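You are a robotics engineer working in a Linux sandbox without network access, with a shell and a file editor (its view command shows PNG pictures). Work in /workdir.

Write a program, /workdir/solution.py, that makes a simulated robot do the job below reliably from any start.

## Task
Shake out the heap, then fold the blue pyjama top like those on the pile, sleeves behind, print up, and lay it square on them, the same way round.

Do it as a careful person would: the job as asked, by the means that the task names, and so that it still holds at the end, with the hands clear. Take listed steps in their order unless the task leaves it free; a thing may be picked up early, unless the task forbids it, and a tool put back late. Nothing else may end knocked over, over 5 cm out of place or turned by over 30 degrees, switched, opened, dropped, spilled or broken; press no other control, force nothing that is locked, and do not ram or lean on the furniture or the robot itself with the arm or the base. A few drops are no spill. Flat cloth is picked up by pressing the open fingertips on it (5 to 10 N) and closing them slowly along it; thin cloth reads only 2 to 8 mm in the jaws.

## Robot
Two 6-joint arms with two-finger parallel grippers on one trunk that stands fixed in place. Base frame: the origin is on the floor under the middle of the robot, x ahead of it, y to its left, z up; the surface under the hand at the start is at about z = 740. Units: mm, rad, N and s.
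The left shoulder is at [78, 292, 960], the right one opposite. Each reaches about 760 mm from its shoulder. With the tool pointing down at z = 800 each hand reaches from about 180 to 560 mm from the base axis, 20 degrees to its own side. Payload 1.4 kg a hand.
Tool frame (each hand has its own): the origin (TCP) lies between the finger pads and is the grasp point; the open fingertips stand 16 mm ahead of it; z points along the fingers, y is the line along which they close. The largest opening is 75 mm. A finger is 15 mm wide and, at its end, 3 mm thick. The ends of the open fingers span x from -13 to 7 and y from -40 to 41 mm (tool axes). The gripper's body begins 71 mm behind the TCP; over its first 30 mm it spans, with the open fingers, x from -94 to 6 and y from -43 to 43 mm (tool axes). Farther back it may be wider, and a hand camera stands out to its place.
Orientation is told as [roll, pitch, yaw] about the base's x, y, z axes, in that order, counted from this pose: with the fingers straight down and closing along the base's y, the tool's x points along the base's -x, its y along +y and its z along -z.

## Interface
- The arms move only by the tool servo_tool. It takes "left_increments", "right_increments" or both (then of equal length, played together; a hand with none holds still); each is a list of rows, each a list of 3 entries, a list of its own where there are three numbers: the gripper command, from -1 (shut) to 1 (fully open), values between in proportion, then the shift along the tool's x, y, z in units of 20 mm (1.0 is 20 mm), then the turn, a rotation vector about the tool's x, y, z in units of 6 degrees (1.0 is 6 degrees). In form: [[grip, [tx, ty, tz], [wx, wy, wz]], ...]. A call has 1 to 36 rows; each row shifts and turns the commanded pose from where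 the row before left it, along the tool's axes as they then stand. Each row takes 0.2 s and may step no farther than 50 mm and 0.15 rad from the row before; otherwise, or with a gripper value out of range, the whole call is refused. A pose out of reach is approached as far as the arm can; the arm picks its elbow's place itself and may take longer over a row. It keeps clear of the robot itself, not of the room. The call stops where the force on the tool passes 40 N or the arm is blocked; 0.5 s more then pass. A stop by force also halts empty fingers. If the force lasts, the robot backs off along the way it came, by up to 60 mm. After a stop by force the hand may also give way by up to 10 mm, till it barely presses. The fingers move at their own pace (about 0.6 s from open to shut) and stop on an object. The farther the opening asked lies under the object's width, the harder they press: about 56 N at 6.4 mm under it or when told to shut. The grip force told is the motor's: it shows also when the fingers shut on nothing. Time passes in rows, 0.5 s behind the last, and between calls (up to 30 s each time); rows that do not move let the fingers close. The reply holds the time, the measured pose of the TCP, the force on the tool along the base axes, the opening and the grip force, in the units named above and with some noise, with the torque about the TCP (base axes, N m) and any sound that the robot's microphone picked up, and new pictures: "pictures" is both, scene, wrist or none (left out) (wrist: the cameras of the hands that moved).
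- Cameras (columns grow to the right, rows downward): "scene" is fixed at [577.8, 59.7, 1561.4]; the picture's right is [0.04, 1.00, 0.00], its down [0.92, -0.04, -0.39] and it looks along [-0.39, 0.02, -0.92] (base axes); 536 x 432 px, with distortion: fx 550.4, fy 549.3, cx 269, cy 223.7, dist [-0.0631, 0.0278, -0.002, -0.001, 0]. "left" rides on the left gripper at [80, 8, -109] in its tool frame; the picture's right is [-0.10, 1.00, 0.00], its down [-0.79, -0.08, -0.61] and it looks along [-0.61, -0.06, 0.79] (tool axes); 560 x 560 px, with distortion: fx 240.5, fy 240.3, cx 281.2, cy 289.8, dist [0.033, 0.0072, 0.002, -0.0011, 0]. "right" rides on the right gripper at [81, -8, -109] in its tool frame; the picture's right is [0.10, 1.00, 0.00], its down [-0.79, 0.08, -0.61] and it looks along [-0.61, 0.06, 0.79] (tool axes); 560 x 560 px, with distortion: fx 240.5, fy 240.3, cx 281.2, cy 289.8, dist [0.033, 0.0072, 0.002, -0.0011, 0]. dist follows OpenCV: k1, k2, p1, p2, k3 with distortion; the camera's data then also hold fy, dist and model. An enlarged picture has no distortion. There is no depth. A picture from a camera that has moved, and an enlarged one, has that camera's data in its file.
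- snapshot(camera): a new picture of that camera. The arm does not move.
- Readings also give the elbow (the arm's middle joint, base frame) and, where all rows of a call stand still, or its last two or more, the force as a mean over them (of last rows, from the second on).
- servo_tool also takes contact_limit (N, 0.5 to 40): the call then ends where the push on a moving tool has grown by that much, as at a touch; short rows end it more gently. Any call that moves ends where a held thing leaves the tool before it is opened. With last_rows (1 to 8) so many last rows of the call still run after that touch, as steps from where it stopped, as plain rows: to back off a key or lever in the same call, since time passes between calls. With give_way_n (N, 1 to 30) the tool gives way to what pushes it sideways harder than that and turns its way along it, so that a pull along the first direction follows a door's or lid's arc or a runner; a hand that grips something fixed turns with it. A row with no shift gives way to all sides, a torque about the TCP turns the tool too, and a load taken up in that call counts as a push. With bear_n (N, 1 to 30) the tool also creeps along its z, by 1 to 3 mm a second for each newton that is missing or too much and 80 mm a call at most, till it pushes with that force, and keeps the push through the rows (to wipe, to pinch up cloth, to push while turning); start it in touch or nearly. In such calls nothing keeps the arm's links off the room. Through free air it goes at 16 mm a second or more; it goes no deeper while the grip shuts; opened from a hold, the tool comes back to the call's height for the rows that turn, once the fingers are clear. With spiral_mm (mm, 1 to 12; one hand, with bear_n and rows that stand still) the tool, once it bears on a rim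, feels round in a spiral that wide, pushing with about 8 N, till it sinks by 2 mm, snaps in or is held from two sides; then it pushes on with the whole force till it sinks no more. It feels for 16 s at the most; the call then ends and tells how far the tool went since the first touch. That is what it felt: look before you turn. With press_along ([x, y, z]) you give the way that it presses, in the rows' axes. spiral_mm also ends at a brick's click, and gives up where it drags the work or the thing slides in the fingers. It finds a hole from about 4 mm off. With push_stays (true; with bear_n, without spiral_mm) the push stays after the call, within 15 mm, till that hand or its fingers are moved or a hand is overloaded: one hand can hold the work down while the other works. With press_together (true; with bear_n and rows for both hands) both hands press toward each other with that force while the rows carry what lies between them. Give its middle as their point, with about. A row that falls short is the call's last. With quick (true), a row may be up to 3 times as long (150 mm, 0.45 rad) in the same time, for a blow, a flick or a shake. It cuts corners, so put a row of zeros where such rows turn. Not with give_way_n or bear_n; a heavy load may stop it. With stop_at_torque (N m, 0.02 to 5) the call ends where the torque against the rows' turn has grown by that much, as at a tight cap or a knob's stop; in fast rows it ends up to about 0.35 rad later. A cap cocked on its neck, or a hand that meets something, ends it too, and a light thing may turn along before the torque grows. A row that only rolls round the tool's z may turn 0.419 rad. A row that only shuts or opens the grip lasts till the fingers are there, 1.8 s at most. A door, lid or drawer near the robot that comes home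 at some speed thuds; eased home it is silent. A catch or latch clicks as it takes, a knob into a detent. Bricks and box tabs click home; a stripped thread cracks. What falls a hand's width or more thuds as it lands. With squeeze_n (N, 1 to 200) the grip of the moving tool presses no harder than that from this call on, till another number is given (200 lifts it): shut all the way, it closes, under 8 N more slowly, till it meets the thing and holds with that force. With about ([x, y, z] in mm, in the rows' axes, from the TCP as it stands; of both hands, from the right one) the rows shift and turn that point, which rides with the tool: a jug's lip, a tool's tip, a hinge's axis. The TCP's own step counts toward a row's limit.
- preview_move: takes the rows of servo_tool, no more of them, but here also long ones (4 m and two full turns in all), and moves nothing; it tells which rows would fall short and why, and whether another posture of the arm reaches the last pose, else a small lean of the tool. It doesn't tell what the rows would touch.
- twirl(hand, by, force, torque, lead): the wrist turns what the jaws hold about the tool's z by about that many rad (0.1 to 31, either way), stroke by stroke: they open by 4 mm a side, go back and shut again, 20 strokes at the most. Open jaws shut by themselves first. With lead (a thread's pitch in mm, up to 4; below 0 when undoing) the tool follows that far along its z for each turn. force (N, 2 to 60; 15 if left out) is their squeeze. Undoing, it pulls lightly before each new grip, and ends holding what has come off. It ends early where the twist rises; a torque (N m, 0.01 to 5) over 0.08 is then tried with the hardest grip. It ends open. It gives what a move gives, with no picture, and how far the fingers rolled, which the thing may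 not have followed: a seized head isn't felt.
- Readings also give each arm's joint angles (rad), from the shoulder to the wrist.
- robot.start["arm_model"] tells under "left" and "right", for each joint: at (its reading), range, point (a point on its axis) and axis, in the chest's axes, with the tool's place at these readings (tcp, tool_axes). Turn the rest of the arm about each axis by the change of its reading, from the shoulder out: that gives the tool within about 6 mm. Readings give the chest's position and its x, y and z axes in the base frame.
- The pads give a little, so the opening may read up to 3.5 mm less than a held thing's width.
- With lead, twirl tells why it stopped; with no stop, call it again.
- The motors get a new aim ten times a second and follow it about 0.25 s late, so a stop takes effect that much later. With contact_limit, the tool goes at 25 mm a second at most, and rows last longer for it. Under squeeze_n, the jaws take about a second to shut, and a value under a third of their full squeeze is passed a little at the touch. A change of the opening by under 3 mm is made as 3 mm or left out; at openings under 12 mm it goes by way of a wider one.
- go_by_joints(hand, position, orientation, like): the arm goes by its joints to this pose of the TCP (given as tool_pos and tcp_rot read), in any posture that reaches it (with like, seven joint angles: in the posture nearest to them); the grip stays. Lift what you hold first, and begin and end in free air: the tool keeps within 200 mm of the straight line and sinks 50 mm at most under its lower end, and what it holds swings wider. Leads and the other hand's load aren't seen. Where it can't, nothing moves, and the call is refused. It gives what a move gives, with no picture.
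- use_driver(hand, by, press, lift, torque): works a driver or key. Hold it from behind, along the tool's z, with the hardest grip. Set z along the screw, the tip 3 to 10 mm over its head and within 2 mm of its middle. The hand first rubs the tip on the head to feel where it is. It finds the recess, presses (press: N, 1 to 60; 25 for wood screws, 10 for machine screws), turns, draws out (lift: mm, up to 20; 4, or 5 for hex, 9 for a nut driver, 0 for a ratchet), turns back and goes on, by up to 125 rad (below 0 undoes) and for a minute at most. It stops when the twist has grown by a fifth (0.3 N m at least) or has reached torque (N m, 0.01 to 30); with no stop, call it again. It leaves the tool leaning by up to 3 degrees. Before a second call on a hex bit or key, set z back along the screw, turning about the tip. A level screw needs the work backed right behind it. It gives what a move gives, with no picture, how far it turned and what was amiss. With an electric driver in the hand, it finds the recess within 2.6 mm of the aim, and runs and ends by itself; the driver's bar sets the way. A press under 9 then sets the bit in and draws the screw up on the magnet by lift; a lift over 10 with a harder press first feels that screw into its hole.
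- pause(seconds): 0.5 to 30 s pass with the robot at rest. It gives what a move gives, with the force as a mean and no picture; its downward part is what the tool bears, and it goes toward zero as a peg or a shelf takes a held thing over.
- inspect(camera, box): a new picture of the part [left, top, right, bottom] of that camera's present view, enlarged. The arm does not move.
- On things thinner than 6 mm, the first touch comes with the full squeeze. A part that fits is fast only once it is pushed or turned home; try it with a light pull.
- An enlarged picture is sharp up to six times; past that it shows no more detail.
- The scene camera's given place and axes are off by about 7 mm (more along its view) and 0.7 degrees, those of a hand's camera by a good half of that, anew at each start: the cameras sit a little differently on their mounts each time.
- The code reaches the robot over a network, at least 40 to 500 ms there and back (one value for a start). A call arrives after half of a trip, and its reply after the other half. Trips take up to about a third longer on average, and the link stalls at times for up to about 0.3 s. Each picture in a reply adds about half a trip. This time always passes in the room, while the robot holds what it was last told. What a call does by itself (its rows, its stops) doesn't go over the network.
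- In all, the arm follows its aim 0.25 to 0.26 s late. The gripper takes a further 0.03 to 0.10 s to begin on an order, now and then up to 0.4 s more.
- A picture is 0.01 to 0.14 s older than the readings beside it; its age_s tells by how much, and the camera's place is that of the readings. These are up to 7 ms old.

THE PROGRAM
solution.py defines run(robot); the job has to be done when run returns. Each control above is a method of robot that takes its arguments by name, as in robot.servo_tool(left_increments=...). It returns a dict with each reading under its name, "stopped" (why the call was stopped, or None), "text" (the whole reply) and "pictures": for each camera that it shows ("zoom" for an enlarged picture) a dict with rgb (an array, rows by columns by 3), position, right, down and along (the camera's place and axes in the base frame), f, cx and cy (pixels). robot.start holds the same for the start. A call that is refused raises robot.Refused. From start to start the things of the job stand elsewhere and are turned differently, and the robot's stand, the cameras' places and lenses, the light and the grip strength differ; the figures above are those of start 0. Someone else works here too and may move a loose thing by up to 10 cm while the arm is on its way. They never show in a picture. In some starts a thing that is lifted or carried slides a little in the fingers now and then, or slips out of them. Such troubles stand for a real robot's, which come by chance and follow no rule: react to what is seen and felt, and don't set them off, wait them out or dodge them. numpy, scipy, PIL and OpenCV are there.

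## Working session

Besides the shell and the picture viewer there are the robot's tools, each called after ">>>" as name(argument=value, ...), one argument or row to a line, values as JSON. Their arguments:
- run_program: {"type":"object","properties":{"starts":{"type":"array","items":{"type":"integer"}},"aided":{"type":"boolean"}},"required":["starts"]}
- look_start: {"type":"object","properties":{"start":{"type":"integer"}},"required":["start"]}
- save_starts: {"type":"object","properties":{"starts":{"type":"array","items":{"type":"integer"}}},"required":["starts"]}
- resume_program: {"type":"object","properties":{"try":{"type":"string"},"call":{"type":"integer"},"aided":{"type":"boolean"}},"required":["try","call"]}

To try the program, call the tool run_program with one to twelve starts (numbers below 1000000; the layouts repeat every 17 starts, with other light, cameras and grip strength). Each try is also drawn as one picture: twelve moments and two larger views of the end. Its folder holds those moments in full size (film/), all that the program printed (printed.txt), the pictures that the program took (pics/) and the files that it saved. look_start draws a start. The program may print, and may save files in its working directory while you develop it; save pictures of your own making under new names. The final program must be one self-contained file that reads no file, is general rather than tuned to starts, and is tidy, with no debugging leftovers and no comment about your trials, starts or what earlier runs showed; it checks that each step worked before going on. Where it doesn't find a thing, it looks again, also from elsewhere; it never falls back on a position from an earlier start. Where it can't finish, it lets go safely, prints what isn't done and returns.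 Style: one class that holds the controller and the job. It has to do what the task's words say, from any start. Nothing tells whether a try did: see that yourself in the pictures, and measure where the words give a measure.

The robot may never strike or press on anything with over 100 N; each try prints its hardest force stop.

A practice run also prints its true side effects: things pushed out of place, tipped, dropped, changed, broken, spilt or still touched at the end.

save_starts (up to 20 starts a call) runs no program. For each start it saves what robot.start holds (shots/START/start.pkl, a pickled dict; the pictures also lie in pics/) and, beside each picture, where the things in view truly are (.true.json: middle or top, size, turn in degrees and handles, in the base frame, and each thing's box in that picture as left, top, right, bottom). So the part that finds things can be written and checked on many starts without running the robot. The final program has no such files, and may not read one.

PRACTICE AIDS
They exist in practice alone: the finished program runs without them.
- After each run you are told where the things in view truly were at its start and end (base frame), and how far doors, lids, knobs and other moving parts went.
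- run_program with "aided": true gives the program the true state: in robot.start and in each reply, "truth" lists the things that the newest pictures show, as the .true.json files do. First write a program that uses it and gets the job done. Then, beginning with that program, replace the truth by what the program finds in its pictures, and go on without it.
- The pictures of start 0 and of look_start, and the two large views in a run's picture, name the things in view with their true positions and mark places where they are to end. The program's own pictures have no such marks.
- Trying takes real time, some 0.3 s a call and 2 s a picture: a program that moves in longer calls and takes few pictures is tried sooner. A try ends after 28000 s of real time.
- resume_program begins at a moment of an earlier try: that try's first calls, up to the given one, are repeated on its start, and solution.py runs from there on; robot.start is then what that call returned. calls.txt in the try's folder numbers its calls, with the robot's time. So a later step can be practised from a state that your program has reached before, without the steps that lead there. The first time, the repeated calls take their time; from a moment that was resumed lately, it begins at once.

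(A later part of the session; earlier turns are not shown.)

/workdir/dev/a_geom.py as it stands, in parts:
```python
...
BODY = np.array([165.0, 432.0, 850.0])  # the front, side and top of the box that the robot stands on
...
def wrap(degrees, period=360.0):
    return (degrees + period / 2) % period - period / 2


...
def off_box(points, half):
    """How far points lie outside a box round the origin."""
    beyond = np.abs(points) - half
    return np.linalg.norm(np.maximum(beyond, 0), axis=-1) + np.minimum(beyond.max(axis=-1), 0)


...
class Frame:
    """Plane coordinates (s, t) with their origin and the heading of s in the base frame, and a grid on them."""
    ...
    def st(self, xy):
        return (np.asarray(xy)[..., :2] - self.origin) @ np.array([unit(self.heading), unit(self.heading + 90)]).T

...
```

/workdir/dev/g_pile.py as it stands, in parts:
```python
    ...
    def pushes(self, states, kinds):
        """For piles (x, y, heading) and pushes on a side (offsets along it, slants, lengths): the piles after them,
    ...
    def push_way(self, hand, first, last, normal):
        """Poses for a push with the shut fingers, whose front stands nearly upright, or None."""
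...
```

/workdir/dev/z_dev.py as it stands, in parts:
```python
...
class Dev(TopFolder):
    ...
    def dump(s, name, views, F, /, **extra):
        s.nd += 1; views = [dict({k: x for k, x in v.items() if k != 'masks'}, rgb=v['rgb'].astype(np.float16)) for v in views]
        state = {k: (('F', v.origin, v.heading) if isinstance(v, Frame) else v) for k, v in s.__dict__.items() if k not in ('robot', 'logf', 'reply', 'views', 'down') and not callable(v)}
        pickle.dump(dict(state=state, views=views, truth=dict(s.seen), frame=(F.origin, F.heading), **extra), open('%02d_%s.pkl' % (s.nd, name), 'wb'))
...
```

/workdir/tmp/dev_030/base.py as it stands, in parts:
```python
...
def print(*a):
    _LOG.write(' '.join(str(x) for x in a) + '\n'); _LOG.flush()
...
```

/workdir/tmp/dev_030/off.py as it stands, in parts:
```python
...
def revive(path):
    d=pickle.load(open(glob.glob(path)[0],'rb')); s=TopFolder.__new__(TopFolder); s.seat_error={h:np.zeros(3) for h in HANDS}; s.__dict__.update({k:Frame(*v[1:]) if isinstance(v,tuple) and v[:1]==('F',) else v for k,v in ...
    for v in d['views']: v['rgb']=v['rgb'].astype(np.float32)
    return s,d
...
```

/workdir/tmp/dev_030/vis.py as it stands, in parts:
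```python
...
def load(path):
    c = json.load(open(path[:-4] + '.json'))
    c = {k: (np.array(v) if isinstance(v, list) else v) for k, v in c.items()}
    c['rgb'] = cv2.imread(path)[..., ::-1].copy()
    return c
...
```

```bash
cd /workdir; cat dev/h_job.py; cat dev/z_dev.py dev/exp16.py
```

```text
    # ------------------------------------------------------------------- job

    def see_top(self, guess, s, z):
        """The top's outline from above a guessed frame's place s, and its own frame, from its print at height z."""
        outline = self.find_top(self.look(guess.xy(s, 0)), (TABLE_Z + 2 + z) / 2)
        frames = {view["camera"]: frame for view in outline.views if (frame := self.print_frame(view, guess, z))}
        if not frames:
            raise Setback("the print does not show")
        moon = np.mean([frame.xy(*MOON) for frame in frames.values()], axis=0)
        self.print_offsets = {hand: np.clip(frame.xy(*MOON) - moon, -20, 20) for hand, frame in frames.items()}
        return outline, Frame(moon, bearing(sum(unit(frame.heading) for frame in frames.values()))).moved(*-MOON)

    def cuffs(self, outline, heaped):
        """The sleeves' ends, the left hand's first.

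        They lie beside the print if that shows, else at a heap's two ends, else about where the hands last laid them.
        """
        cells = self.cells_of(outline)
        hull = cv2.convexHull(cells.astype(np.float32))[:, 0].astype(float)
        guess = Frame(cells.mean(axis=0), self.spread_at.heading + 160).moved(*-MOON)
        top = np.ptp(hull, axis=0).max() > 300 and self.print_frame(outline.views[-1], guess, outline.z, 130, 80)
        if top or not heaped:
            s, t = (top or self.spread_at.moved(CUFF_LAY[-1][0] + 105, 0, 180)).st(hull).T
            return hull[[np.argmax(side * t - 0.5 * np.abs(s - 105)) for side in (-1, 1)]]
        apart = np.linalg.norm(hull[:, None] - hull, axis=2)
        ends = hull[list(np.unravel_index(apart.argmax(), apart.shape))]
        return ends[np.argsort(ends @ unit(-55))]

    def draw_closer(self, outline, point, goal):
        """Draws the cloth at a point, or as near to it as a hand reaches, some way toward a goal."""
        near, far = sorted(HANDS, key=lambda hand: np.linalg.norm(point - ARM_BASE[hand][:2]))
        cells = self.cells_of(outline._replace(mask=ndimage.binary_erosion(outline.mask, iterations=4)))
        beyond = np.maximum(np.linalg.norm(cells - ARM_BASE[near][:2], axis=1) - CUFF_REACH + 15, 0) + np.maximum(10 - self.on_table(cells), 0)
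        point = cells[np.argmin(np.linalg.norm(cells - point, axis=1) + 10 * beyond)]
        self.park(far)
        self.pinch(self.grasps_at({near: at_height(point, TABLE_Z + 3)}, bearing(point - cells.mean(axis=0)) + CUFF_CLOSING, 30),
                   outline, 30, hover=120)
        goal = point + np.clip(np.linalg.norm(point - ARM_BASE[far][:2]) - 580, 60, 190) * unit(bearing(goal - point))
        self.carry(self.ways_through([({near: at_height(point, TABLE_Z + 28)}, 15), ({near: at_height(goal, TABLE_Z + 14)}, 15)], twist=40), step=25)
        self.let_go([near], rise=110)

    def cuff_grasps(self, outline, heaped):
        """Grasps at the cuffs; a cuff that its hand cannot reach is first drawn closer."""
        for _ in range(4):
            ends = self.cuffs(outline, heaped)
            axis = bearing(ends[0] - ends[1])
            points = {hand: at_height(Frame(end, axis).xy(*inset), TABLE_Z + 3) for hand, end, inset in zip(HANDS, ends, CUFF_INSETS)}
            lacks = {hand: max(np.linalg.norm((point - ARM_BASE[hand])[:2]) - CUFF_REACH, -self.on_table(point[:2]))
                     for hand, point in points.items()}
            worse = max(HANDS, key=lacks.get)
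            grasps = lacks[worse] < 0 and self.grasps_at(points, axis + CUFF_CLOSING, 20)
            if grasps:
                return grasps, outline
            self.draw_closer(outline, points[worse][:2], self.spread_at.xy(450, 130 if worse == "left" else -130))
            outline = self.find_top(self.look(ends.mean(axis=0)))
        raise Setback("the top cannot be reached as it lies")

    def shake_out(self, outline, heaped):
        """Lifts the top by its cuffs, stretches and shakes it, and lays it on its front with the hem far and free."""
        self.pinch(*self.cuff_grasps(outline, heaped), CUFF_OPENING, hover=120, force=6)
        frame, spins = self.spread_at, (0, CUFF_SPIN)
        self.carry({hand: raised(self.aim(hand), 120) for hand in HANDS})
        self.carry(self.pair(frame, [(450, 260, 30)], 350, 15, spins), by_joints=True)
        for width in (420, 460, 500):
            self.carry(self.pair(frame, [(440, 350, 35)], width, 15, spins), settle=1)
            if width - self.hands_apart() > 22:
                break
        width = min(width, self.hands_apart() + 10)
        self.shake(80, 2)
        self.carry(self.pair(frame, CUFF_LAY[:1], width, 15, spins), step=35, settle=2)
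        self.carry(self.pair(frame, CUFF_LAY[1:], width, 15, spins), step=38)
        self.let_go(opening=30)
        return self.find_top(self.look(frame.xy(450, 0)))

    def spread(self, outline):
        """Lifts the top by the corners of its hem and lays it flat on its back."""
        frame = self.spread_at
        cells = frame.st(self.cells_of(outline))
        cells = cells[cells[:, 0] > cells[:, 0].max() - 110]
        corners = np.array([cells[np.argmax(cells @ (1, 0.8 * side))] for side in (1, -1)])
        hem = Frame(frame.xy(*corners.mean(axis=0)), frame.heading + bearing(corners[0] - corners[1]) - 90)
        width = np.linalg.norm(corners[0] - corners[1])
        self.note("hem", corners.round().tolist(), round(width))
        if not 270 < width < 340:
            raise Setback("the hem does not lie free")
        points = self.abreast(hem, [(-HEM_INSET[0], 2, 0)], width - 2 * HEM_INSET[1])[0][0]
        self.pinch(self.grasps_at(points, hem.heading + HEM_CLOSING, 25), outline, HEM_OPENING, force=6)
        width = self.hands_apart() + HEM_TAUT
        self.carry(self.ways_through(self.abreast(frame, [(560, 150, 30), (460, 400, 45)], width - 20), heading=frame.heading, twist=25))
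        self.carry(self.ways_through(self.abreast(frame, [(460, 480, 55)], width), heading=frame.heading, twist=25), settle=1)
        self.note("hem width", round(width), round(self.hands_apart()))
        self.shake(80, 2)
        self.lay(self.ways_through(self.abreast(frame, HEM_LAY, width), heading=frame.heading, twist=25), 4)

    def lay(self, ways, rest):
        """Carries the top to the start of ways, lets it come to rest, lays it along them and lets go."""
        self.carry({hand: way[0] for hand, way in ways.items()}, step=35, settle=rest)
        self.carry({hand: way[1:] for hand, way in ways.items()}, step=30, settle=1)
        self.let_go()

    def halve(self, leeway):
        """Lifts the flat top by its sides at half its length, and lays it down with the lower half behind."""
        outline, top = self.see_top(self.spread_at.moved(HEM_LAY[-1][0] + 405, 0, 180), 200, TABLE_Z + 6)
        cells = top.st(self.cells_of(outline))
        sides = np.array([np.percentile(np.r_[0, cells[np.abs(cells[:, 0] - s) < 6, 1]], (0, 100)) for s in (250, 280, 310)]).mean(axis=0)
        self.note("FLAT", round(top.heading), "s", cells[:, 0].min().round(), cells[:, 0].max().round(), "sides", sides)
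        if max(np.abs(sides - (-153, 153)).max(), cells[:, 0].min() - 10, 395 - cells[:, 0].max()) > 22 * leeway:
            raise Setback("the top does not lie flat")
        middle = top.moved(HALF_LENGTH, sides.mean(), 180 + MID_SKEW)
        points = self.abreast(middle, [(0, 2, 0)], np.ptp(sides) - 2 * MID_INSET)[0][0]
        self.pinch(self.grasps_at(points, middle.heading + 180, reversal=1.2), outline, MID_OPENING, by_print=top.heading)
        width = self.hands_apart() + MID_TAUT
        self.carry(self.ways_through(self.abreast(middle, [(0, 100, 15), (0, 200, 25), (0, 290, 30)], width), twist=25), step=40)
        self.shake(40, 1)
        self.note("mid width", round(np.ptp(sides) - 2 * MID_INSET), round(width), round(self.hands_apart()))
        self.lay(self.ways_through(self.abreast(self.halve_at, HALF_LAY, width), wrap(self.halve_at.heading - middle.heading),
                                   self.halve_at.heading, twist=HALF_TWIST), 3)

    def see_half(self, leeway):
        """The halved top's outline, its frame and its length from the collar to the fold."""
        outline, printed = self.see_top(self.halve_at.moved(228, 0, 180), 120, TABLE_Z + 14)
        cells, across = printed.st(self.cells_of(outline)), np.arange(-90, 91, 10)
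        slope, length = np.polyfit(across, [cells[np.abs(cells[:, 1] - t) < 5, 0].max(initial=0) for t in across], 1)
        skew = np.degrees(np.arctan(slope))
        top = printed.moved(*MOON, -skew / 2).moved(*-MOON)
        cells = top.st(self.cells_of(outline))
        body = cells[np.abs(cells[:, 1]) < SIDE_FOLD, 0]
        self.note("HALF L", round(length), "skew", round(skew, 1), "packet", cells.min(axis=0).round(), cells.max(axis=0).round(), "body", body.min().round())
        if max(abs(length - 216) / 15, abs(skew) / 4.5, abs(body.min() - 4) / 17) > leeway:
            raise Setback("the fold across the top is not straight")
        return outline, top, length

    def pile_offsets(self):
        """How far each hand has to shift to meet the pile as its own camera sees it; fetches the pile anew if it has moved."""
        for _ in range(3):
            self.park("right")
            seen = self.see_pile(self.pile, hand="left")
            off, turned = self.pile.offset_of(seen)
            if off < 50 and turned < 12:
                break
            self.fetch_pile()
        s, t = OFFSET_GAIN * np.clip(self.pile.st(seen.origin), -20, 20)
        return {hand: at_height(self.pile.xy(s, across) - self.pile.origin, 0) for hand, across in zip(HANDS, (t, 0))}

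    def fold_onto_pile(self, leeway):
        """Lifts the halved top along one side's fold, so that this sleeve hangs behind, and lays it on the pile over the other."""
        offsets = self.pile_offsets()
        outline, top, length = self.see_half(1.5 * leeway)
        cells = top.st(self.cells_of(outline))
        # The pinch at the shoulder has to catch the hem below it too.
        ends = {"right": np.clip(2 * length - 416, 26, 50) + SHOULDER_INSET,
                "left": cells[np.abs(cells[:, 1] - SIDE_FOLD) < 6, 0].max() - FOLD_INSET}
        points = {hand: at_height(top.xy(ends[hand], SIDE_FOLD), TABLE_Z + 3) for hand in HANDS}
        grasps = self.pinch(self.grasps_at(points, top.heading + 90, leans=LINE_LEANS), outline, LINE_OPENING, force=LINE_FORCE, spread=30,
                            by_print=top.heading + 90)
        if self.reply["right_finger_gap"] < LINE_GAP:
            self.note("thin", self.reply["right_finger_gap"])
            self.jaws(["right"], LINE_OPENING)
            self.move({"right": raised(self.pose("right"), 30)})
            self.press_and_close({"right": grasps["right"]}, LINE_OPENING, LINE_FORCE + 2)
        middle, width = (ends["left"] + ends["right"]) / 2, self.hands_apart() + LINE_TAUT
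        line = top.moved(middle, SIDE_FOLD, -90)
        self.carry(self.ways_through(self.abreast(line, [(5, 60, 5), (30, 200, 15), (40, 340, 25)], width), 0, line.heading, LINE_TWIST,
                                     grasps, LINE_LEANS), step=40)
        self.lay_on_pile(grasps, line.heading, width, length / 2 - middle + LAY_FORWARD, offsets)
        self.jaws(HANDS, 25)
        self.move({hand: backed(self.aim(hand), 30) for hand in HANDS}, step=20)
        self.move(self.ways_through([({hand: tips_of(self.aim(hand)) + at_height(-30 * side * unit(self.pile.heading), 70)
                                       for hand, side in zip(HANDS, (1, -1))}, 10)], twist=40), step=30)

    def lay_on_pile(self, grasps, heading, width, forward, offsets):
        """Lays the hanging top across the pile; while it comes to lie askew, lifts it again and corrects the way."""
        # While the pile is pushed home, the top creeps a little ahead on it.
        creep = CREEP * Frame(self.pile.origin, self.pile.heading + wrap(self.home.heading - self.pile.heading) / 2).st(self.home.origin)
        turned, shift = wrap(self.pile.heading + 90 - heading), -creep[[0, 0, 1]]
        for attempt in range(4):
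            across = self.pile.moved(forward + shift[0], shift[2], 90)
            if attempt:
                self.carry(self.ways_through(self.abreast(across, PILE_LIFT, width, PILE_Z), turned, across.heading, LINE_TWIST,
                                             grasps, LINE_LEANS), step=40)
            # Hanging, the top leans toward its fold, so the hands stay toward the collar by a share of their height.
            shear = (LAY_SHEAR + (shift[1] - shift[0]) / 180) * unit(self.pile.heading)
            stations = [({hand: point + offsets[hand] + at_height(shear * (point[2] - PILE_Z), 0) for hand, point in points.items()}, tilt)
                        for points, tilt in self.abreast(across, PILE_LAY, width, PILE_Z)]
            ways = self.ways_through(stations, turned, across.heading, LINE_TWIST, grasps, LAY_LEANS)
            self.carry({hand: way[0] for hand, way in ways.items()}, step=35, settle=LAY_REST)
            self.carry({hand: way[1:] for hand, way in ways.items()}, step=25, settle=2, pictures="wrist")
            error = self.laid_at() + creep[[0, 0, 1]]
            self.note("laid", attempt, shift, "error", error)
            if (np.abs(error) < LAY_TOLERANCE + 2 * attempt).all():
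                return
            shift = np.clip(shift - error * (0.9 if attempt == 0 else 0.7), -40, 40)

    def beyond_corner(self, view, side, name):
        """How far a mask reaches, across the line of sight, beyond one of the pile's far corners."""
        corner = self.pile.xy(side * 104, 85)
        curtain = Frame(corner, bearing(corner - view["position"][:2]) - side * 90)
        outward, z = np.meshgrid(np.arange(-70.0, 71), np.arange(TABLE_Z + 5, TABLE_Z + 95))
        pixels = self.project(view, np.dstack([curtain.xy(outward, 0), z]))
        covered = cv2.remap(self.colours(view)[name].astype(np.float32), *pixels, cv2.INTER_LINEAR).sum(axis=0) > 3
        return outward[0, covered].max(initial=-40)

    def laid_at(self):
        """From the hands that have just laid the top: how far its near and far side lie along the pile, and it across."""
        left, right = (self.close_view(hand) for hand in HANDS)
        pile = np.clip(self.beyond_corner(left, -1, "upper"), -30, 5)
        return LAY_GAUGE @ (1, self.beyond_corner(left, -1, "top") - pile, self.beyond_corner(right, 1, "top"))

    def inspect_result(self):
        """How far the folded top's edges (fold, collar, and both sides) lie outside those of the pile."""
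        self.park("left")
        view, grid = self.look_down(self.pile.origin), self.pile.grid((-220, 220), (-220, 220))
        cells = grid.cells((self.patches([view], grid, (PILE_Z + 6, PILE_Z + 20), "top") + [np.ones(grid.shape, bool)])[0])
        self.note("RESULT", cells.min(axis=0), cells.max(axis=0), "area", len(cells) * 4)

    def put_down(self):
        """Lays whatever the hands still hold on the table, lets go and lifts both hands clear."""
        place = self.halve_at if self.pile_away else self.spread_at.moved(330, 0)
        stations = self.abreast(place, [(180, 260, 30), (30, 30, 10)], np.clip(self.hands_apart(), 200, 280))
        holding = [hand for hand in HANDS if self.holds(hand)]
        for hand in HANDS:
            if hand not in holding:
                self.jaws([hand], 40.0)
                self.move({hand: raised(self.aim(hand), max(TABLE_Z + 120 - self.aim(hand)[0][2], 1))})
                self.park(hand)
        if holding:
            self.move(self.ways_through([({hand: points[hand] for hand in holding}, tilt) for points, tilt in stations], twist=90), step=30)
            self.let_go(holding, 40.0, 110)

    def work(self):
        outline = self.survey()
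        self.plan_layout()
        for attempt, leeway in enumerate((1.0, 1.0, 1.0, 1.15, 1.3, 1.5, 2.0)):
            try:
                self.spread(self.shake_out(outline, heaped=attempt == 0))
                self.halve(leeway)
                self.see_half(leeway)
                self.fetch_pile()
                self.fold_onto_pile(leeway)
                break
            except Setback as setback:
                self.note("SETBACK", setback)
                self.put_down()
                if self.pile_away:
                    self.return_pile(False)
                outline = self.find_top(self.look(self.spread_at.xy(480, 0)))
        else:
            raise Unfinished("the top is not folded")
        self.inspect_result()
        self.return_pile(True)
        self.park("right")

import os, time, pickle
np.set_printoptions(precision=1, suppress=True, linewidth=200, legacy='1.25')
KNOWN = ['t', 'chest position', 'chest axes', 'stops so far'] + [h + '_' + k for h in HANDS for k in ('tool_pos', 'tcp_rot', 'ft_force', 'moment', 'finger_gap', 'gripper_force', 'joint angles', 'elbow', 'mean force')]
class Dev(TopFolder):
    def __init__(s, robot):
        s.logf = open('log.txt', 'w'); s.t0 = time.time(); s.nd = 0; s.seen = {}; s.track = []
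        s.N = int(os.getcwd().split('start')[-1].split('_')[0])
        super().__init__(robot)
    def log(s, *a):
        s.logf.write(' '.join(str(x) for x in a) + '\n'); s.logf.flush()
    note = log
    def play(s, paths, **kw):
        ok = super().play(paths, **kw); L = s.reply
        for t in L.get('truth', []): s.seen[next((k for k in ('blue', 'orange', 'green') if k in t['name']), 'x')] = t
        if len(next(iter(paths.values()))) <= 36:
            s.log('t %.1f real %d' % (L['t'], time.time() - s.t0), [l for l in L['text'].split('\n') if l.split(':')[0] not in KNOWN and 'joints allow' not in l] or '',
              *['| %s %s e%s F%s g%s' % (h[0], np.round(p[-1][0]).astype(int), np.round(s.pose(h)[0] - p[-1][0]).astype(int), np.round(L[h+'_ft_force']).astype(int), L[h+'_finger_gap']) for h, p in paths.items()])
        return ok
    def dump(s, name, views, F, /, **extra):
        s.nd += 1; views = [dict({k: x for k, x in v.items() if k != 'masks'}, rgb=v['rgb'].astype(np.float16)) for v in views]
        state = {k: (('F', v.origin, v.heading) if isinstance(v, Frame) else v) for k, v in s.__dict__.items() if k not in ('robot', 'logf', 'reply', 'views', 'down') and not callable(v)}
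        pickle.dump(dict(state=state, views=views, truth=dict(s.seen), frame=(F.origin, F.heading), **extra), open('%02d_%s.pkl' % (s.nd, name), 'wb'))
    def true(s, key='orange'):
        t = s.seen.get(key); return t and Frame(t['centre'], t['yaw'] + 90)
    def shake_out(s, *a, **k):
        r = super().shake_out(*a, **k); s.dump('flap', r.views, s.spread_at); return r
    def see_top(s, guess, at, z):
        O, F = super().see_top(guess, at, z); s.dump('flat' if at > 150 else 'hem', O.views, F or guess); t = s.seen.get('blue')
        if t and F: s.log('TRUE neck', F.st(np.array(t['neck'])).round(), 'own', F.st(np.array(t['own_corners'])).round().astype(int).tolist(), 'top', t['top_z'])
        return O, F
    def cuffs(s, O, *a):
        r = super().cuffs(O, *a); s.dump('cuffs', O.views, Frame(r.mean(0), 0).moved(-210, 0), ends=r); s.log('cuffs', r.round().tolist()); return r
    def look_down(s, *a, **k):
        s.down = super().look_down(*a, **k); return s.down
    def see_pile(s, near, covered=False, hand='right'):
        try: Q = super().see_pile(near, covered, hand)
        except Unfinished: s.dump('pile', [s.down] if hasattr(s, 'down') else [], near.moved(114.5, 0, 180)); raise
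        T, G = s.true(), s.true('green'); s.dump('push' if covered else 'pile', [s.down], (T or Q).moved(114.5, 0, 180))
        if T and G: s.log('PILE', hand, 'true', T.origin, T.heading, 'seen', T.st(Q.origin), round(wrap(Q.heading - T.heading)), 'green', T.st(G.origin), G.heading - T.heading)
        if covered: s.score('score')
        if T and G: s.track.append((getattr(s, 'last_push', None), np.r_[T.origin, T.heading], np.r_[G.origin, G.heading], np.r_[Q.origin, Q.heading])); s.last_push = None; pickle.dump(s.track, open('track.pkl', 'wb'))
        return Q
    def score(s, tag):
        t, Q = s.seen.get('blue'), s.true()
        if t and Q: s.log(tag, 'corners', Q.st(np.array(t['corners'])).round().astype(int).tolist(), 'neck', Q.st(np.array(t['neck'])).round(), 'top', t['top_z'], 'own', Q.st(np.array(t['own_corners'])).round().astype(int).tolist())
    def inspect_result(s):
        r = super().inspect_result(); s.dump('end', [s.down], s.pile.moved(114.5, 0, 180)); s.score('SCORE'); return r
    def plan_layout(s):
        super().plan_layout(); s.log('LAYOUT', *[(F.origin.round(), round(F.heading)) for F in (s.home, s.spread_at.moved(500, 0), s.halve_at.moved(114, 0), s.pile_at)], [int(t[1]) for t in s.table])
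def run(robot):
    s = Exp(robot); V = VAR.get(s.N, {}); s.log(s.N, V); globals().update(V)
    try: s.work()
    except Exception as e:
        import traceback; s.log('EXC', repr(e)[:200], [(f.name, f.lineno) for f in traceback.extract_tb(e.__traceback__)])
PUSH = True
class Exp(Dev):
    def return_pile(s, covered):
        if PUSH or not covered: super().return_pile(covered)
    def laid_at(s):
        s.score('LAY')
        s.dump('lay', [s.close_view(h) for h in HANDS], s.pile.moved(114.5, 0, 180), tips={h: tips_of(s.pose(h)) for h in HANDS})
        return super().laid_at()
VAR = {}
```

```bash
cd /workdir; cat tmp/pushsim.py; echo ------; cat tmp/p87.py; echo -----; cat tmp/perr.py; echo ----; cat tmp/cov.py; echo; cat dev/off.py; cat dev/mk.sh; cat dev/exp20.py dev/exp21.py
```

```text
exec(open('/workdir/dev/off.py').read())
LY=pickle.load(open('tmp/layouts.pkl','rb')); rng=np.random.default_rng(int(sys.argv[2]))
for k in eval(sys.argv[1]):
    s,d=revive(f'tmp/sv{k}.pkl'); s.table=LY[k]['table']; h=LY[k]['home']; s.home=Frame(h,h[2]); t0=time.time(); s.plan_layout(); s.pile=s.pile_at; costs=s.pushes_home=s.push_costs([*s.pile.origin,s.pile.heading]); t1=time.time()-t0; print(k,'pile',s.pile_at.origin,round(s.pile_at.heading),'half',s.halve_at.xy(114,0),round(s.halve_at.heading))
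    pw=s.push_way; last=[]
    def rec(*a): last.append(a); return pw(*a)
    s.push_way=rec
    for rep in range(3):
      P=s.pile_at.moved(*rng.normal(0,(12,12,6))); log=[]
      for n in range(20):
        M=Frame(P.origin+rng.normal(0,4,2),P.heading+rng.normal(0,2)); last.clear(); p=s.next_push(M,[])
        if not p: log.append(f'end({len(last)})'); break
        hd,a,b,nrm=last[-1]; x=np.r_[P.origin,P.heading]; side=round(wrap(nrm-x[2])/90)%4; rho=rng.uniform(62,95); beta=rng.uniform(.1,.5); e=rng.normal(0,4,2); prev=None
        for q in np.r_[np.linspace(a-40*unit(nrm),a,8),np.linspace(a,b,30)]+e:
            n_=unit(x[2]+90*side); t=unit(x[2]+90*side+90); r=q-x[:2]; pen=r@n_+PILE_HALF[side%2]+2
            if pen>0 and prev is not None:
                v=q-prev; v=v*min(1,pen/max(v@n_,1e-6)); J=np.array([-r@t,r@n_]); F=np.linalg.solve(np.eye(2)+np.outer(J,J)/rho**2+np.diag([0,beta]),[pen,v@t]); x[:2]+=F[0]*n_+F[1]*t; x[2]+=np.degrees(J@F/rho**2)
            prev=q
        P=Frame(x,x[2])
        log.append(f"{'L'*(hd=='left')}{len(last)-1 or ''}:{np.linalg.norm(b-a):.0f}>{np.linalg.norm(P.origin-s.home.origin):.0f}/{wrap(P.heading-s.home.heading):.0f}")
      print(k,'%.1f'%costs(np.array([[[*s.pile.origin,s.pile.heading]]]))[0,0],len(log)-1,' '.join(log),'cpu',round(t1))
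------
exec(open('/workdir/dev/off.py').read())
s,d=revive('runs/050_start87/33_push.pkl'); print(s.table)
s.pushes_home=s.push_costs([448,-230,-68]); pw=s.push_way
def rec(h,a,b,n):
    w=pw(h,a,b,n); print('  ',h,a,b,round(n),'r',np.linalg.norm(a-ARM_BASE[h][:2]).round(),np.linalg.norm(b-ARM_BASE[h][:2]).round(),'rel',wrap(n-azimuth(h,a)).round(),'wall',s.off_walls(a).round(),bool(w)); return w
s.push_way=rec
for st in ([448.5,-230,-68],[425,-362,-70],[465,-508,-35],[413,-569,-35],[418.6,-575.3,-51],[400,-593,-42]):
    print(st,s.pushes_home(np.array([[st]]))); p=s.next_push(Frame(st,st[2]),[]); print(p[2].origin,p[2].heading,s.pushes_home(np.array([[[*p[2].origin,p[2].heading]]])))
-----
exec(open('/workdir/dev/off.py').read())
import re
num=lambda t:[float(x) for x in re.findall(r'-?\d+\.?\d*',t)]
R=[]
for dd in sorted(glob.glob('runs/04[1-3]_start*')+glob.glob('runs/05*_start*')):
    L=open(dd+'/log.txt').read().split('\n')
    if not any(l.startswith('push to') for l in L) or not any(l.startswith('SCORE') for l in L): continue
    i0=next(i for i,l in enumerate(L) if l.startswith('SCORE')); P=[(i,num(l)) for i,l in enumerate(L) if l.startswith('PILE right')]
    home=[p for i,p in P if i<i0 and p[:2]==P[0][1][:2]][-1]; pre=[p for i,p in P if i<i0][-1]; cov=[p for i,p in P if i>i0]
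    e=np.array(cov[-1][3:6])-home[3:6]; sm=np.array(cov[0][3:6])-pre[3:6]
    print(dd[5:],'final err plain',e,'seeming',sm,'corrected',e-sm,'true off',Frame(home,home[2]).st(np.array(cov[-1][:2])),round(wrap(cov[-1][2]-home[2])))
    at=[num(l) for l in L[i0:] if l.startswith('pile at')]; to=[num(l) for l in L[i0:] if l.startswith('push to')]; tr=pickle.load(open(dd+'/track.pkl','rb')); tr=[t for t in tr if t[0] is not None][-len(to):]
    for a,t,b,k in zip(at,to,at[1:],tr):
        d=k[0][2]-k[0][1]; F=Frame(t,bearing(d)); R.append([np.linalg.norm(d[:2]),*F.st(np.array(b[:2])),wrap(b[2]-t[2]),wrap(t[2]-a[2]),np.linalg.norm(k[0][2][:2]-ARM_BASE['right'][:2])])
R=np.array(R); np.save('tmp/perr.npy',R)
for lo,hi in ((0,45),(45,70),(70,100),(100,135),(135,200)):
    m=(R[:,0]>lo)&(R[:,0]<=hi); print(lo,hi,m.sum(),'mean',R[m,1:4].mean(0),'sd',R[m,1:4].std(0))
----
exec(open('/workdir/dev/off.py').read())
def est(s,d,heights,half):
    T=Frame(*d['frame']).moved(114.5,0,180); F=T; v=d['views'][0]
    for shift,twist in ((30,16),(20,16)): sc,F=s.match(v,'pile' if half!=(104,85) else 'upper',heights,box_pattern(half),F,shift,twist)
    return np.r_[T.st(F.origin),wrap(F.heading-T.heading)],sc
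V=[((750,800),(110,92)),((750,812),(110,92)),((750,822),(110,92)),((745,812),(108,89)),((760,812),(110,92))]; R=[]
for dd in sorted(glob.glob('runs/043_start*')+glob.glob('runs/050_start*')):
    ps=sorted(glob.glob(dd+'/*_push.pkl')); us=sorted(glob.glob(dd+'/*_pile.pkl'))
    if not ps or '050_start87' in dd: continue
    s,d=revive(us[0]); h=est(s,d,(770,780),(104,85))[0]
    pre=[f for f in us if revive(f)[1]['views'][0]['camera']=='right'][-1]; p=est(*revive(pre),(770,780),(104,85))[0]
    a,b=revive(ps[0]),revive(ps[-1]); R.append([[est(*a,*v)[0]-p,est(*b,*v)[0]-h] for v in V])
R=np.array(R)
for i,v in enumerate(V):
    sm,e=R[:,i,0],R[:,i,1]; print(v,'seeming',sm.mean(0),sm.std(0),'plain',e.mean(0),e.std(0),*[('x%.1f'%g,np.sqrt(((e-g*sm)**2).mean(0))) for g in (0,.5,1)])

import sys, glob, pickle, time, os; sys.path.insert(0,'/workdir/dev')
from vis import grid, label, save
src=''.join(open(f).read() for f in sorted(glob.glob('/workdir/dev/[a-y]_*.py'))); exec(compile(src,'core','exec'))
np.set_printoptions(precision=1, suppress=True, linewidth=200)
def revive(path):
    d=pickle.load(open(glob.glob(path)[0],'rb')); s=TopFolder.__new__(TopFolder); s.seat_error={h:np.zeros(3) for h in HANDS}; s.__dict__.update({k:Frame(*v[1:]) if isinstance(v,tuple) and v[:1]==('F',) else v for k,v in d['state'].items()}); s.note=lambda *a:None
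    for v in d['views']: v['rgb']=v['rgb'].astype(np.float32)
    return s,d
def plane(box,res,z):
    X,Y=np.meshgrid(np.arange(box[1],box[0],-res),np.arange(box[3],box[2],-res),indexing='ij'); return np.stack([X,Y,np.full(X.shape,z)],-1).astype(float)
def mosaic(s,views,box,res,z=740):
    P=plane(box,res,z); acc=np.zeros(P.shape); W=np.zeros(P.shape[:2])
    for v in views:
        u,w=s.project(v,P); im=cv2.remap(v['rgb'],u,w,cv2.INTER_LINEAR)*190
        ok=cv2.erode(((v['rgb'].max(-1)>0.36)|(v['rgb'].max(-1)>1.5*v['rgb'].min(-1)+0.02)).astype(np.uint8),np.ones((5,5)))
        ok=cv2.remap(ok,u,w,cv2.INTER_NEAREST)*1e9/np.linalg.norm(P-v['position'],axis=-1)**3
        acc+=im*ok[...,None]; W+=ok
    return (acc/np.maximum(W,1e-6)[...,None]).clip(0,255).astype(np.uint8)

def u8(v): return (v['rgb']*190).clip(0,255).astype(np.uint8)
def top(s,v,box,res,z=742): return cv2.remap(u8(v),*s.project(v,plane(box,res,z)),cv2.INTER_LINEAR)
def px(p,box,res): return (int(round((box[3]-p[1])/res)),int(round((box[1]-p[0])/res)))
#!/bin/bash
cd /workdir; cat dev/[a-y]_*.py dev/z_dev.py dev/$1.py > solution.py; python3 -c "import ast;ast.parse(open('solution.py').read())"
class Exp(Dev):
    def work(s):
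        s.survey(); s.plan_layout(); s.fetch_pile(); s.return_pile(False)
VAR = {}
import glob, json
SRC = '043'
class Exp(Dev):
    def work(s):
        d = pickle.load(open(glob.glob(f'/workdir/runs/{SRC}_start{s.N}/*_lay.pkl')[0], 'rb'))
        for k, v in d['state'].items():
            if k not in ('t0', 'nd', 'N'): setattr(s, k, Frame(v[1], v[2]) if isinstance(v, tuple) and len(v) == 3 and isinstance(v[0], str) else v)
        ends = {h: tips_of(s.aim(h))[:2] for h in HANDS}
        for h in HANDS: s.sent[h] = s.read_pose(h); s.adrift.add(h)
        s.sent['right'] = raised(s.sent['right'], 10)
        for h in HANDS: s.regain(h)
        line = bearing(tips_of(s.aim('left')) - tips_of(s.aim('right'))) - 90
        ref = bearing(s.aim('right')[1][:, 1]) - line
        P = s.pile; turned = wrap(P.heading + 90 - line)
        for i, V in enumerate(json.load(open('/workdir/tmp/variant.json'))):
            s.log('VARIANT', V); path = V.get('path', PILE_LAY)
            def station(t, h, tilt, ds=0, lz=0, lt=0, dw=0):
                w = (V.get('dw', 0) + dw) / 2; ds += V.get('shear', LAY_SHEAR) * (h - 14)
                return {k: at_height(P.xy(*(P.st(ends[k]) + (ds - side * w, t + 79 + side * lt / 2))), PILE_Z + h + side * (lz + V.get('lz', 0) * (h > 30)) / 2) for k, side in zip(HANDS, (1, -1))}, tilt
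            if i: s.carry(s.ways_through([station(-40, 130, 40), station(0, 240, 35), station(0, 345, 30)], heading=P.heading + 90, twist=25), step=40); turned = 0
            st = [station(*p) for p in path]
            G = {k: (None, attitude(P.heading + 90, 0, a - 90)) for k, a in zip(HANDS, (V.get('yaw', 0), ref))}; O = dict(heading=P.heading + 90, twist=V.get('twist', 10), grasps=G, leans=dict(left=V.get('lean', 0), right=0))
            s.carry(s.ways_through(st[:1], **O), step=35, settle=V.get('rest', LAY_REST), pictures='both')
            ways = s.ways_through(st[1:], **O)
            s.log('closing', {h: [round(wrap(bearing(p[1][:, 1]) - P.heading - 90, 180)) for p in w] for h, w in ways.items()}, 'pitch', [round(np.degrees(np.arcsin(-p[1][2, 0]))) for p in ways['left']])
            cuts = [0] + V.get('film', []) + [len(st) - 1]
            for a, b in zip(cuts, cuts[1:]): s.carry({h: w[a:b] for h, w in ways.items()}, step=V.get('step', 25), settle=int(b == cuts[-1]), pictures='both')
            s.score('LAY'); s.dump('lay', [s.close_view(h) for h in HANDS], P.moved(114.5, 0, 180), tips={h: tips_of(s.pose(h)) for h in HANDS})
VAR = {}
```

```bash
cd /workdir; for s in 87 92 94; do echo == $s; grep -E 'LAYOUT|push to|pile at|stopped in|EXC' runs/050_start$s/log.txt | cut -c1-170 | head -50; done; for s in 81 84; do echo == $s; grep -B4 -A3 -E 'stopped in' runs/050_start$s/log.txt | cut -c1-260; done
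```

```text
== 87
LAYOUT (array([  46., -584.]), -72) (array([500., -22.]), -1) (array([506.,  90.]), -58) (array([ 444., -222.]), -67) [819, 598, -114, 532]
pile at [ 448.5 -230. ] -68 off [-211.6  494. ] 4
push to right [ 422.7 -153.7] -82
pile at [ 423.6 -145.3] -84 off [-299.8  496.5] -12
push to right [ 425.5 -204.7] -87
pile at [ 430.2 -199.2] -84 off [-246.4  486. ] -12
push to right [ 404.9 -352.3] -86
pile at [ 414.6 -342.6] -78 off [-115.   426.9] -6
push to right [ 425.  -364.8] -67
pile at [ 425.  -362.3] -70 off [-92.9 430.6] 2
push to right [ 463.4 -408.5] -46
pile at [ 464.7 -421.8] -51 off [-24.1 450.1] 21
push to right [ 484. -437.] -40
pile at [ 489.1 -442. ] -41 off [  2.7 467. ] 31
push to right [ 482.9 -475.1] -34
pile at [ 481.6 -474.8] -32 off [ 31.5 449.7] 40
push to right [ 467.6 -510.7] -34
pile at [ 465.3 -508.2] -35 off [ 58.2 424. ] 37
push to right [ 442.2 -540.8] -35
pile at [ 441.7 -539.6] -35 off [ 80.9 391.7] 37
push to right [ 414.1 -567.6] -35
pile at [ 413.1 -569.1] -35 off [100.  355.5] 37
push to right [ 429.5 -552.5] -47
pile at [ 429.4 -556.5] -45 off [ 93.1 374.8] 27
push to right [ 404.5 -580.7] -38
pile at [ 409.  -580.4] -38 off [109.5 348.1] 34
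push to right [ 426.3 -564.6] -50
pile at [ 422.8 -561.7] -47 off [ 96. 367.] 25
push to right [ 397.4 -585.2] -39
pile at [ 404.1 -586.3] -40 off [113.6 341.6] 32
push to right [ 424.2 -567.8] -52
pile at [ 421.5 -568.4] -50 off [102.  363.7] 22
push to right [ 399. -590.] -40
pile at [ 403.2 -586.1] -40 off [113.1 340.8] 32
push to right [ 423.3 -567.6] -52
pile at [ 422.  -570.7] -51 off [104.3 363.4] 21
push to right [ 399.1 -591.9] -41
pile at [ 400.7 -593. ] -42 off [118.9 336.2] 30
push to right [ 421.2 -575.1] -53
pile at [ 418.6 -575.3] -51 off [107.7 358.7] 21
push to right [ 395.6 -596.5] -41
EXC Unfinished('the pile is 354 mm and 29 degrees from where it lay') [('run', 1526), ('work', 1472), ('return_pile', 1532), ('return_pile', 1221)]
== 92
LAYOUT (array([  55., -575.]), -12) (array([512., -10.]), 0) (array([530., 138.]), -54) (array([ 444., -186.]), -58) [816, 700, -112, 517]
pile at [ 451.3 -186.1] -48 off [309.3 461.5] -36
push to left [ 429.  -234.6] -21
pile at [ 427.7 -238.1] -26 off [296.8 405.8] -14
push to right [ 407.1 -292. ] -19
pile at [ 402.5 -299.5] -19 off [284.7 340.5] -7
push to right [ 344.5 -355.9] -32
pile at [ 348.  -350.6] -37 off [241.9 279.3] -25
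push to right [ 326.5 -465.8] 4
pile at [ 330.3 -473.5] 8 off [249.8 155.5] 20
push to right [ 195.6 -546.9] 18
pile at [ 187.9 -534.9] 12 off [122.9  66.2] 24
push to right [  45.3 -561.4] -8
pile at [  53.3 -541. ] -19 off [-7.5 32.5] -7
== 94
LAYOUT (array([ 756., -252.]), 50) (array([548.,  86.]), -7) (array([506., 198.]), -53) (array([528., -90.]), -44) [919, 201, -210, 1101]
pile at [543.2 -85.1] -35 off [-10.3 268.5] -85
push to right [ 601.  -101.6] -12
pile at [ 615.9 -111.9] -13 off [ 16.1 195.6] -63
push to right [614.9 -53.6] -10
pile at [615.3 -63.9] -2 off [ 52.3 227.1] -52
push to left [ 652.7 -152.3] 28
pile at [ 648.4 -190.3] 26 off [-22.9 120.3] -24
push to right [ 762.2 -255.6] 58
pile at [ 779.9 -296.9] 63 off [-19.5 -49. ] 13
EXC Unfinished('the pile is 52 mm and 13 degrees from where it lay') [('run', 1526), ('work', 1472), ('return_pile', 1532), ('return_pile', 1221)]
== 81
t 238.4 real 972  | r [ 374 -224  769] e[-1  5 -2] F[3 5 1] g0.0
t 239.1 real 979  | r [ 382 -238  768] e[1 6 0] F[2 3 1] g0.0
t 239.9 real 985  | r [ 391 -251  765] e[1 6 3] F[-3  4  8] g0.0
t 240.9 real 993  | r [ 399 -265  761] e[ 3 10  8] F[-5  2  6] g0.0
t 241.9 real 1002 ['stopped in row 1 (right hand): the force on the tool passed its limit at 40 N (the readings are from after the stop); the commanded pose is now the measured one'] | r [ 405 -279  758] e[ 4 15 11] F[ 0  0 -2] g0.0
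heights [-1, -2, -1, 1, 2, 3, 4, 4]
t 243.3 real 1005  | r [ 390 -250  869] e[-1 -2 -6] F[ 0 -1 -3] g0.0
t 245.8 real 1007  | r [ 439 -279 1038] e[0 0 0] F[-6  1 -5] g75.0
== 84
push to right [ -16.2 -593.9] -39
t 349.0 real 1532  | r [ 203 -712  855] e[ 3 -1  6] F[-3  7 -2] g0.0
t 350.4 real 1533  | r [ 203 -711  760] e[ 3 -4 10] F[ 2 -7  0] g0.0
t 351.1 real 1534  | r [ 186 -700  765] e[ 4 -2  4] F[-3  9  0] g0.0
t 352.1 real 1538 ['stopped in row 1 (right hand): the force on the tool passed its limit at 40 N (the readings are from after the stop); the commanded pose is now the measured one'] | r [ 169 -690  767] e[ 15 -10  -1] F[-1  4  0] g0.0
heights [5, 3]
t 353.6 real 1541  | r [ 200 -713  864] e[ 0  1 -3] F[-2  8 -2] g0.0
t 356.8 real 1543  | r [ -19 -604 1005] e[ 1 -5 -2] F[-1 -4  2] g74.8
```

```bash
cd /workdir; grep -E 'LAYOUT|push to|pile at|stopped in|EXC|^PILE|heights' runs/050_start84/log.txt | cut -c1-150 | tail -32; ls runs/050_start84 runs/050_start84/film; grep -E 'push to|pile at|stopped in|EXC|heights' runs/050_start81/log.txt | cut -c1-150 | head; tail -5 runs/050_start84/printed.txt
```

```text
heights [5, 3, 2, 1, -2, -1, 2, 1]
PILE right true [ 477. -278.] -13.0 seen [-6.9  8.6] 0 green [-0.3 -3.1] -10.0
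pile at [ 458.2 -281.2] -8 off [177.5 535.8] 30
push to right [ 417.5 -423.3] -30
heights [2, 2, 2, -4, 0, 0, -1, -1, 0, 0, 0, 0, 0, 1, 0, 0]
PILE right true [ 442. -432.] -27.0 seen [-4.9  3.2] -1 green [2.2 9. ] -9.0
pile at [ 422.  -435.8] -23 off [244.  391.5] 15
push to right [ 309.  -524.7] -48
heights [3, 1, 2, -3, -5, 0, 2, 1, 2, 0, 0, 0, 1, 1, 1, 1]
PILE right true [ 316. -525.] -52.0 seen [1.4 3.9] -1 green [1.5 5.2] -7.0
pile at [ 300.7 -524.7] -48 off [202.9 246.9] -10
push to right [ 167.6 -556.4] -79
heights [4, 2, -6, 0, 1, 1, 0, 0, 1, 0, 0, -1, 0, 0, -1, 0]
PILE right true [ 174. -542.] -88.0 seen [7.  4.7] -3 green [-2.6 10.1] 352.0
pile at [ 163.2 -537.8] -86 off [102.5 152.1] -48
push to right [  59.8 -618.6] -54
heights [2, -2, 1, 1, 0, 0, 0, 0, 0, 1, 0, -1, 1, 1]
PILE right true [  82. -637.] -40.0 seen [-7.6  7.2] -1 green [2.1 8.3] -7.0
pile at [  62.2 -631.4] -36 off [80.3 16.1] 1
push to right [ -16.2 -593.9] -39
t 352.1 real 1538 ['stopped in row 1 (right hand): the force on the tool passed its limit at 40 N (the readings are from after the stop); the commande
heights [5, 3]
PILE right true [  76. -635.] -42.0 seen [-7.2 10.3] 1 green [2.5 6.2] -7.0
pile at [  59.  -627.5] -36 off [75.4 17.2] 2
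push to right [  23.2 -619.9] -32
heights [3, -2, -2, 1, 0, 0]
PILE right true [  28. -628.] -38.0 seen [-5.5  4.9] -1 green [ 4.2 10.9] -7.0
pile at [   8.3 -626.3] -34 off [ 34.7 -13. ] 4
push to right [ -14.1 -596.2] -38
heights [3, 2, 3, 2, 2, 1]
PILE right true [  13. -602.] -43.0 seen [-4.6  5.1] -1 green [8.  6.1] -6.0
pile at [  -5.6 -599.3] -39 off [ 7.1 -0.2] -1
runs/050_start84:
01_pile.pkl
02_cuffs.pkl
03_flap.pkl
04_flat.pkl
05_hem.pkl
06_pile.pkl
07_pile.pkl
08_pile.pkl
09_hem.pkl
10_lay.pkl
11_lay.pkl
12_end.pkl
13_push.pkl
14_push.pkl
15_push.pkl
16_push.pkl
17_push.pkl
18_push.pkl
19_push.pkl
20_push.pkl
21_push.pkl
22_push.pkl
calls.txt
film
film.png
log.txt
pics
printed.txt
solution.py
track.pkl

runs/050_start84/film:
00_0s.png
01_40s.png
02_64s.png
03_85s.png
04_112s.png
05_136s.png
06_169s.png
07_207s.png
08_244s.png
09_289s.png
10_340s.png
11_387s.png
pile at [ 477.6 -246. ] -47 off [121.4 346.4] -71
push to right [ 530.7 -274.3] -24
t 241.9 real 1002 ['stopped in row 1 (right hand): the force on the tool passed its limit at 40 N (the readings are from after the stop); the commande
heights [-1, -2, -1, 1, 2, 3, 4, 4]
pile at [ 531.1 -282. ] -29 off [156.2 292.1] -52
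push to right [ 524.5 -170.4] 13
heights [4, 5, -1, -2, -4, -5, 0, 1, 2, 1, 4, 5, 5, 6, 6, 6]
pile at [ 516.3 -171. ] 13 off [186.6 399.9] -10
push to right [ 550.2 -325.5] 5
heights [4, 3, -3, -1, 1, -1, -1, -2, -1, 2, 4, 5, 6, 6]
```

```bash
cd /workdir; cat > tmp/feas.py <<'E'
exec(open('/workdir/dev/off.py').read())
LY=pickle.load(open('tmp/layouts.pkl','rb')); rng=np.random.default_rng(0); R=[]
t0=time.time()
for k in (2,7,16,1,9,4,8):
    s,d=revive(f'tmp/sv{k}.pkl'); s.table=LY[k]['table']; h=LY[k]['home']; s.home=Frame(h,h[2]); a=np.array([480,-210,-60.]); h=np.array([h[0],h[1],-60+wrap(h[2]+60)]); n=0
    while n<(160 if k in(2,7,16,1) else 80):
        u=rng.uniform(); st=a+(h-a)*u+rng.normal(0,(50,50,20))+ (np.array([100,-100,0])*np.sin(np.pi*u) if k in(2,7,16,1) else 0)
        if off_box(st[:2],BODY[:2])<110: continue
        o,f,l,nm,e=s.pushes(st[None],(np.linspace(-0.65,0.65,5),[-18,0,18],[40,90,160]))
        hd='right' if rng.uniform()<.85 else 'left'
        ok=np.nonzero(np.isfinite(e[hd][0]))[0]
        if not len(ok): continue
        i=rng.choice(ok); w=s.push_way(hd,f[0,i],l[0,i],nm[i]); n+=1
        R.append(dict(k=k,hand=hd,first=f[0,i],last=l[0,i],normal=nm[i],ok=bool(w),table=s.table))
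pickle.dump(R,open('tmp/feas.pkl','wb')); print(len(R),np.mean([r['ok'] for r in R]),time.time()-t0)
E
OMP_NUM_THREADS=1 python3 tmp/feas.py
```

```text
880 0.9090909090909091 43.41673755645752
```

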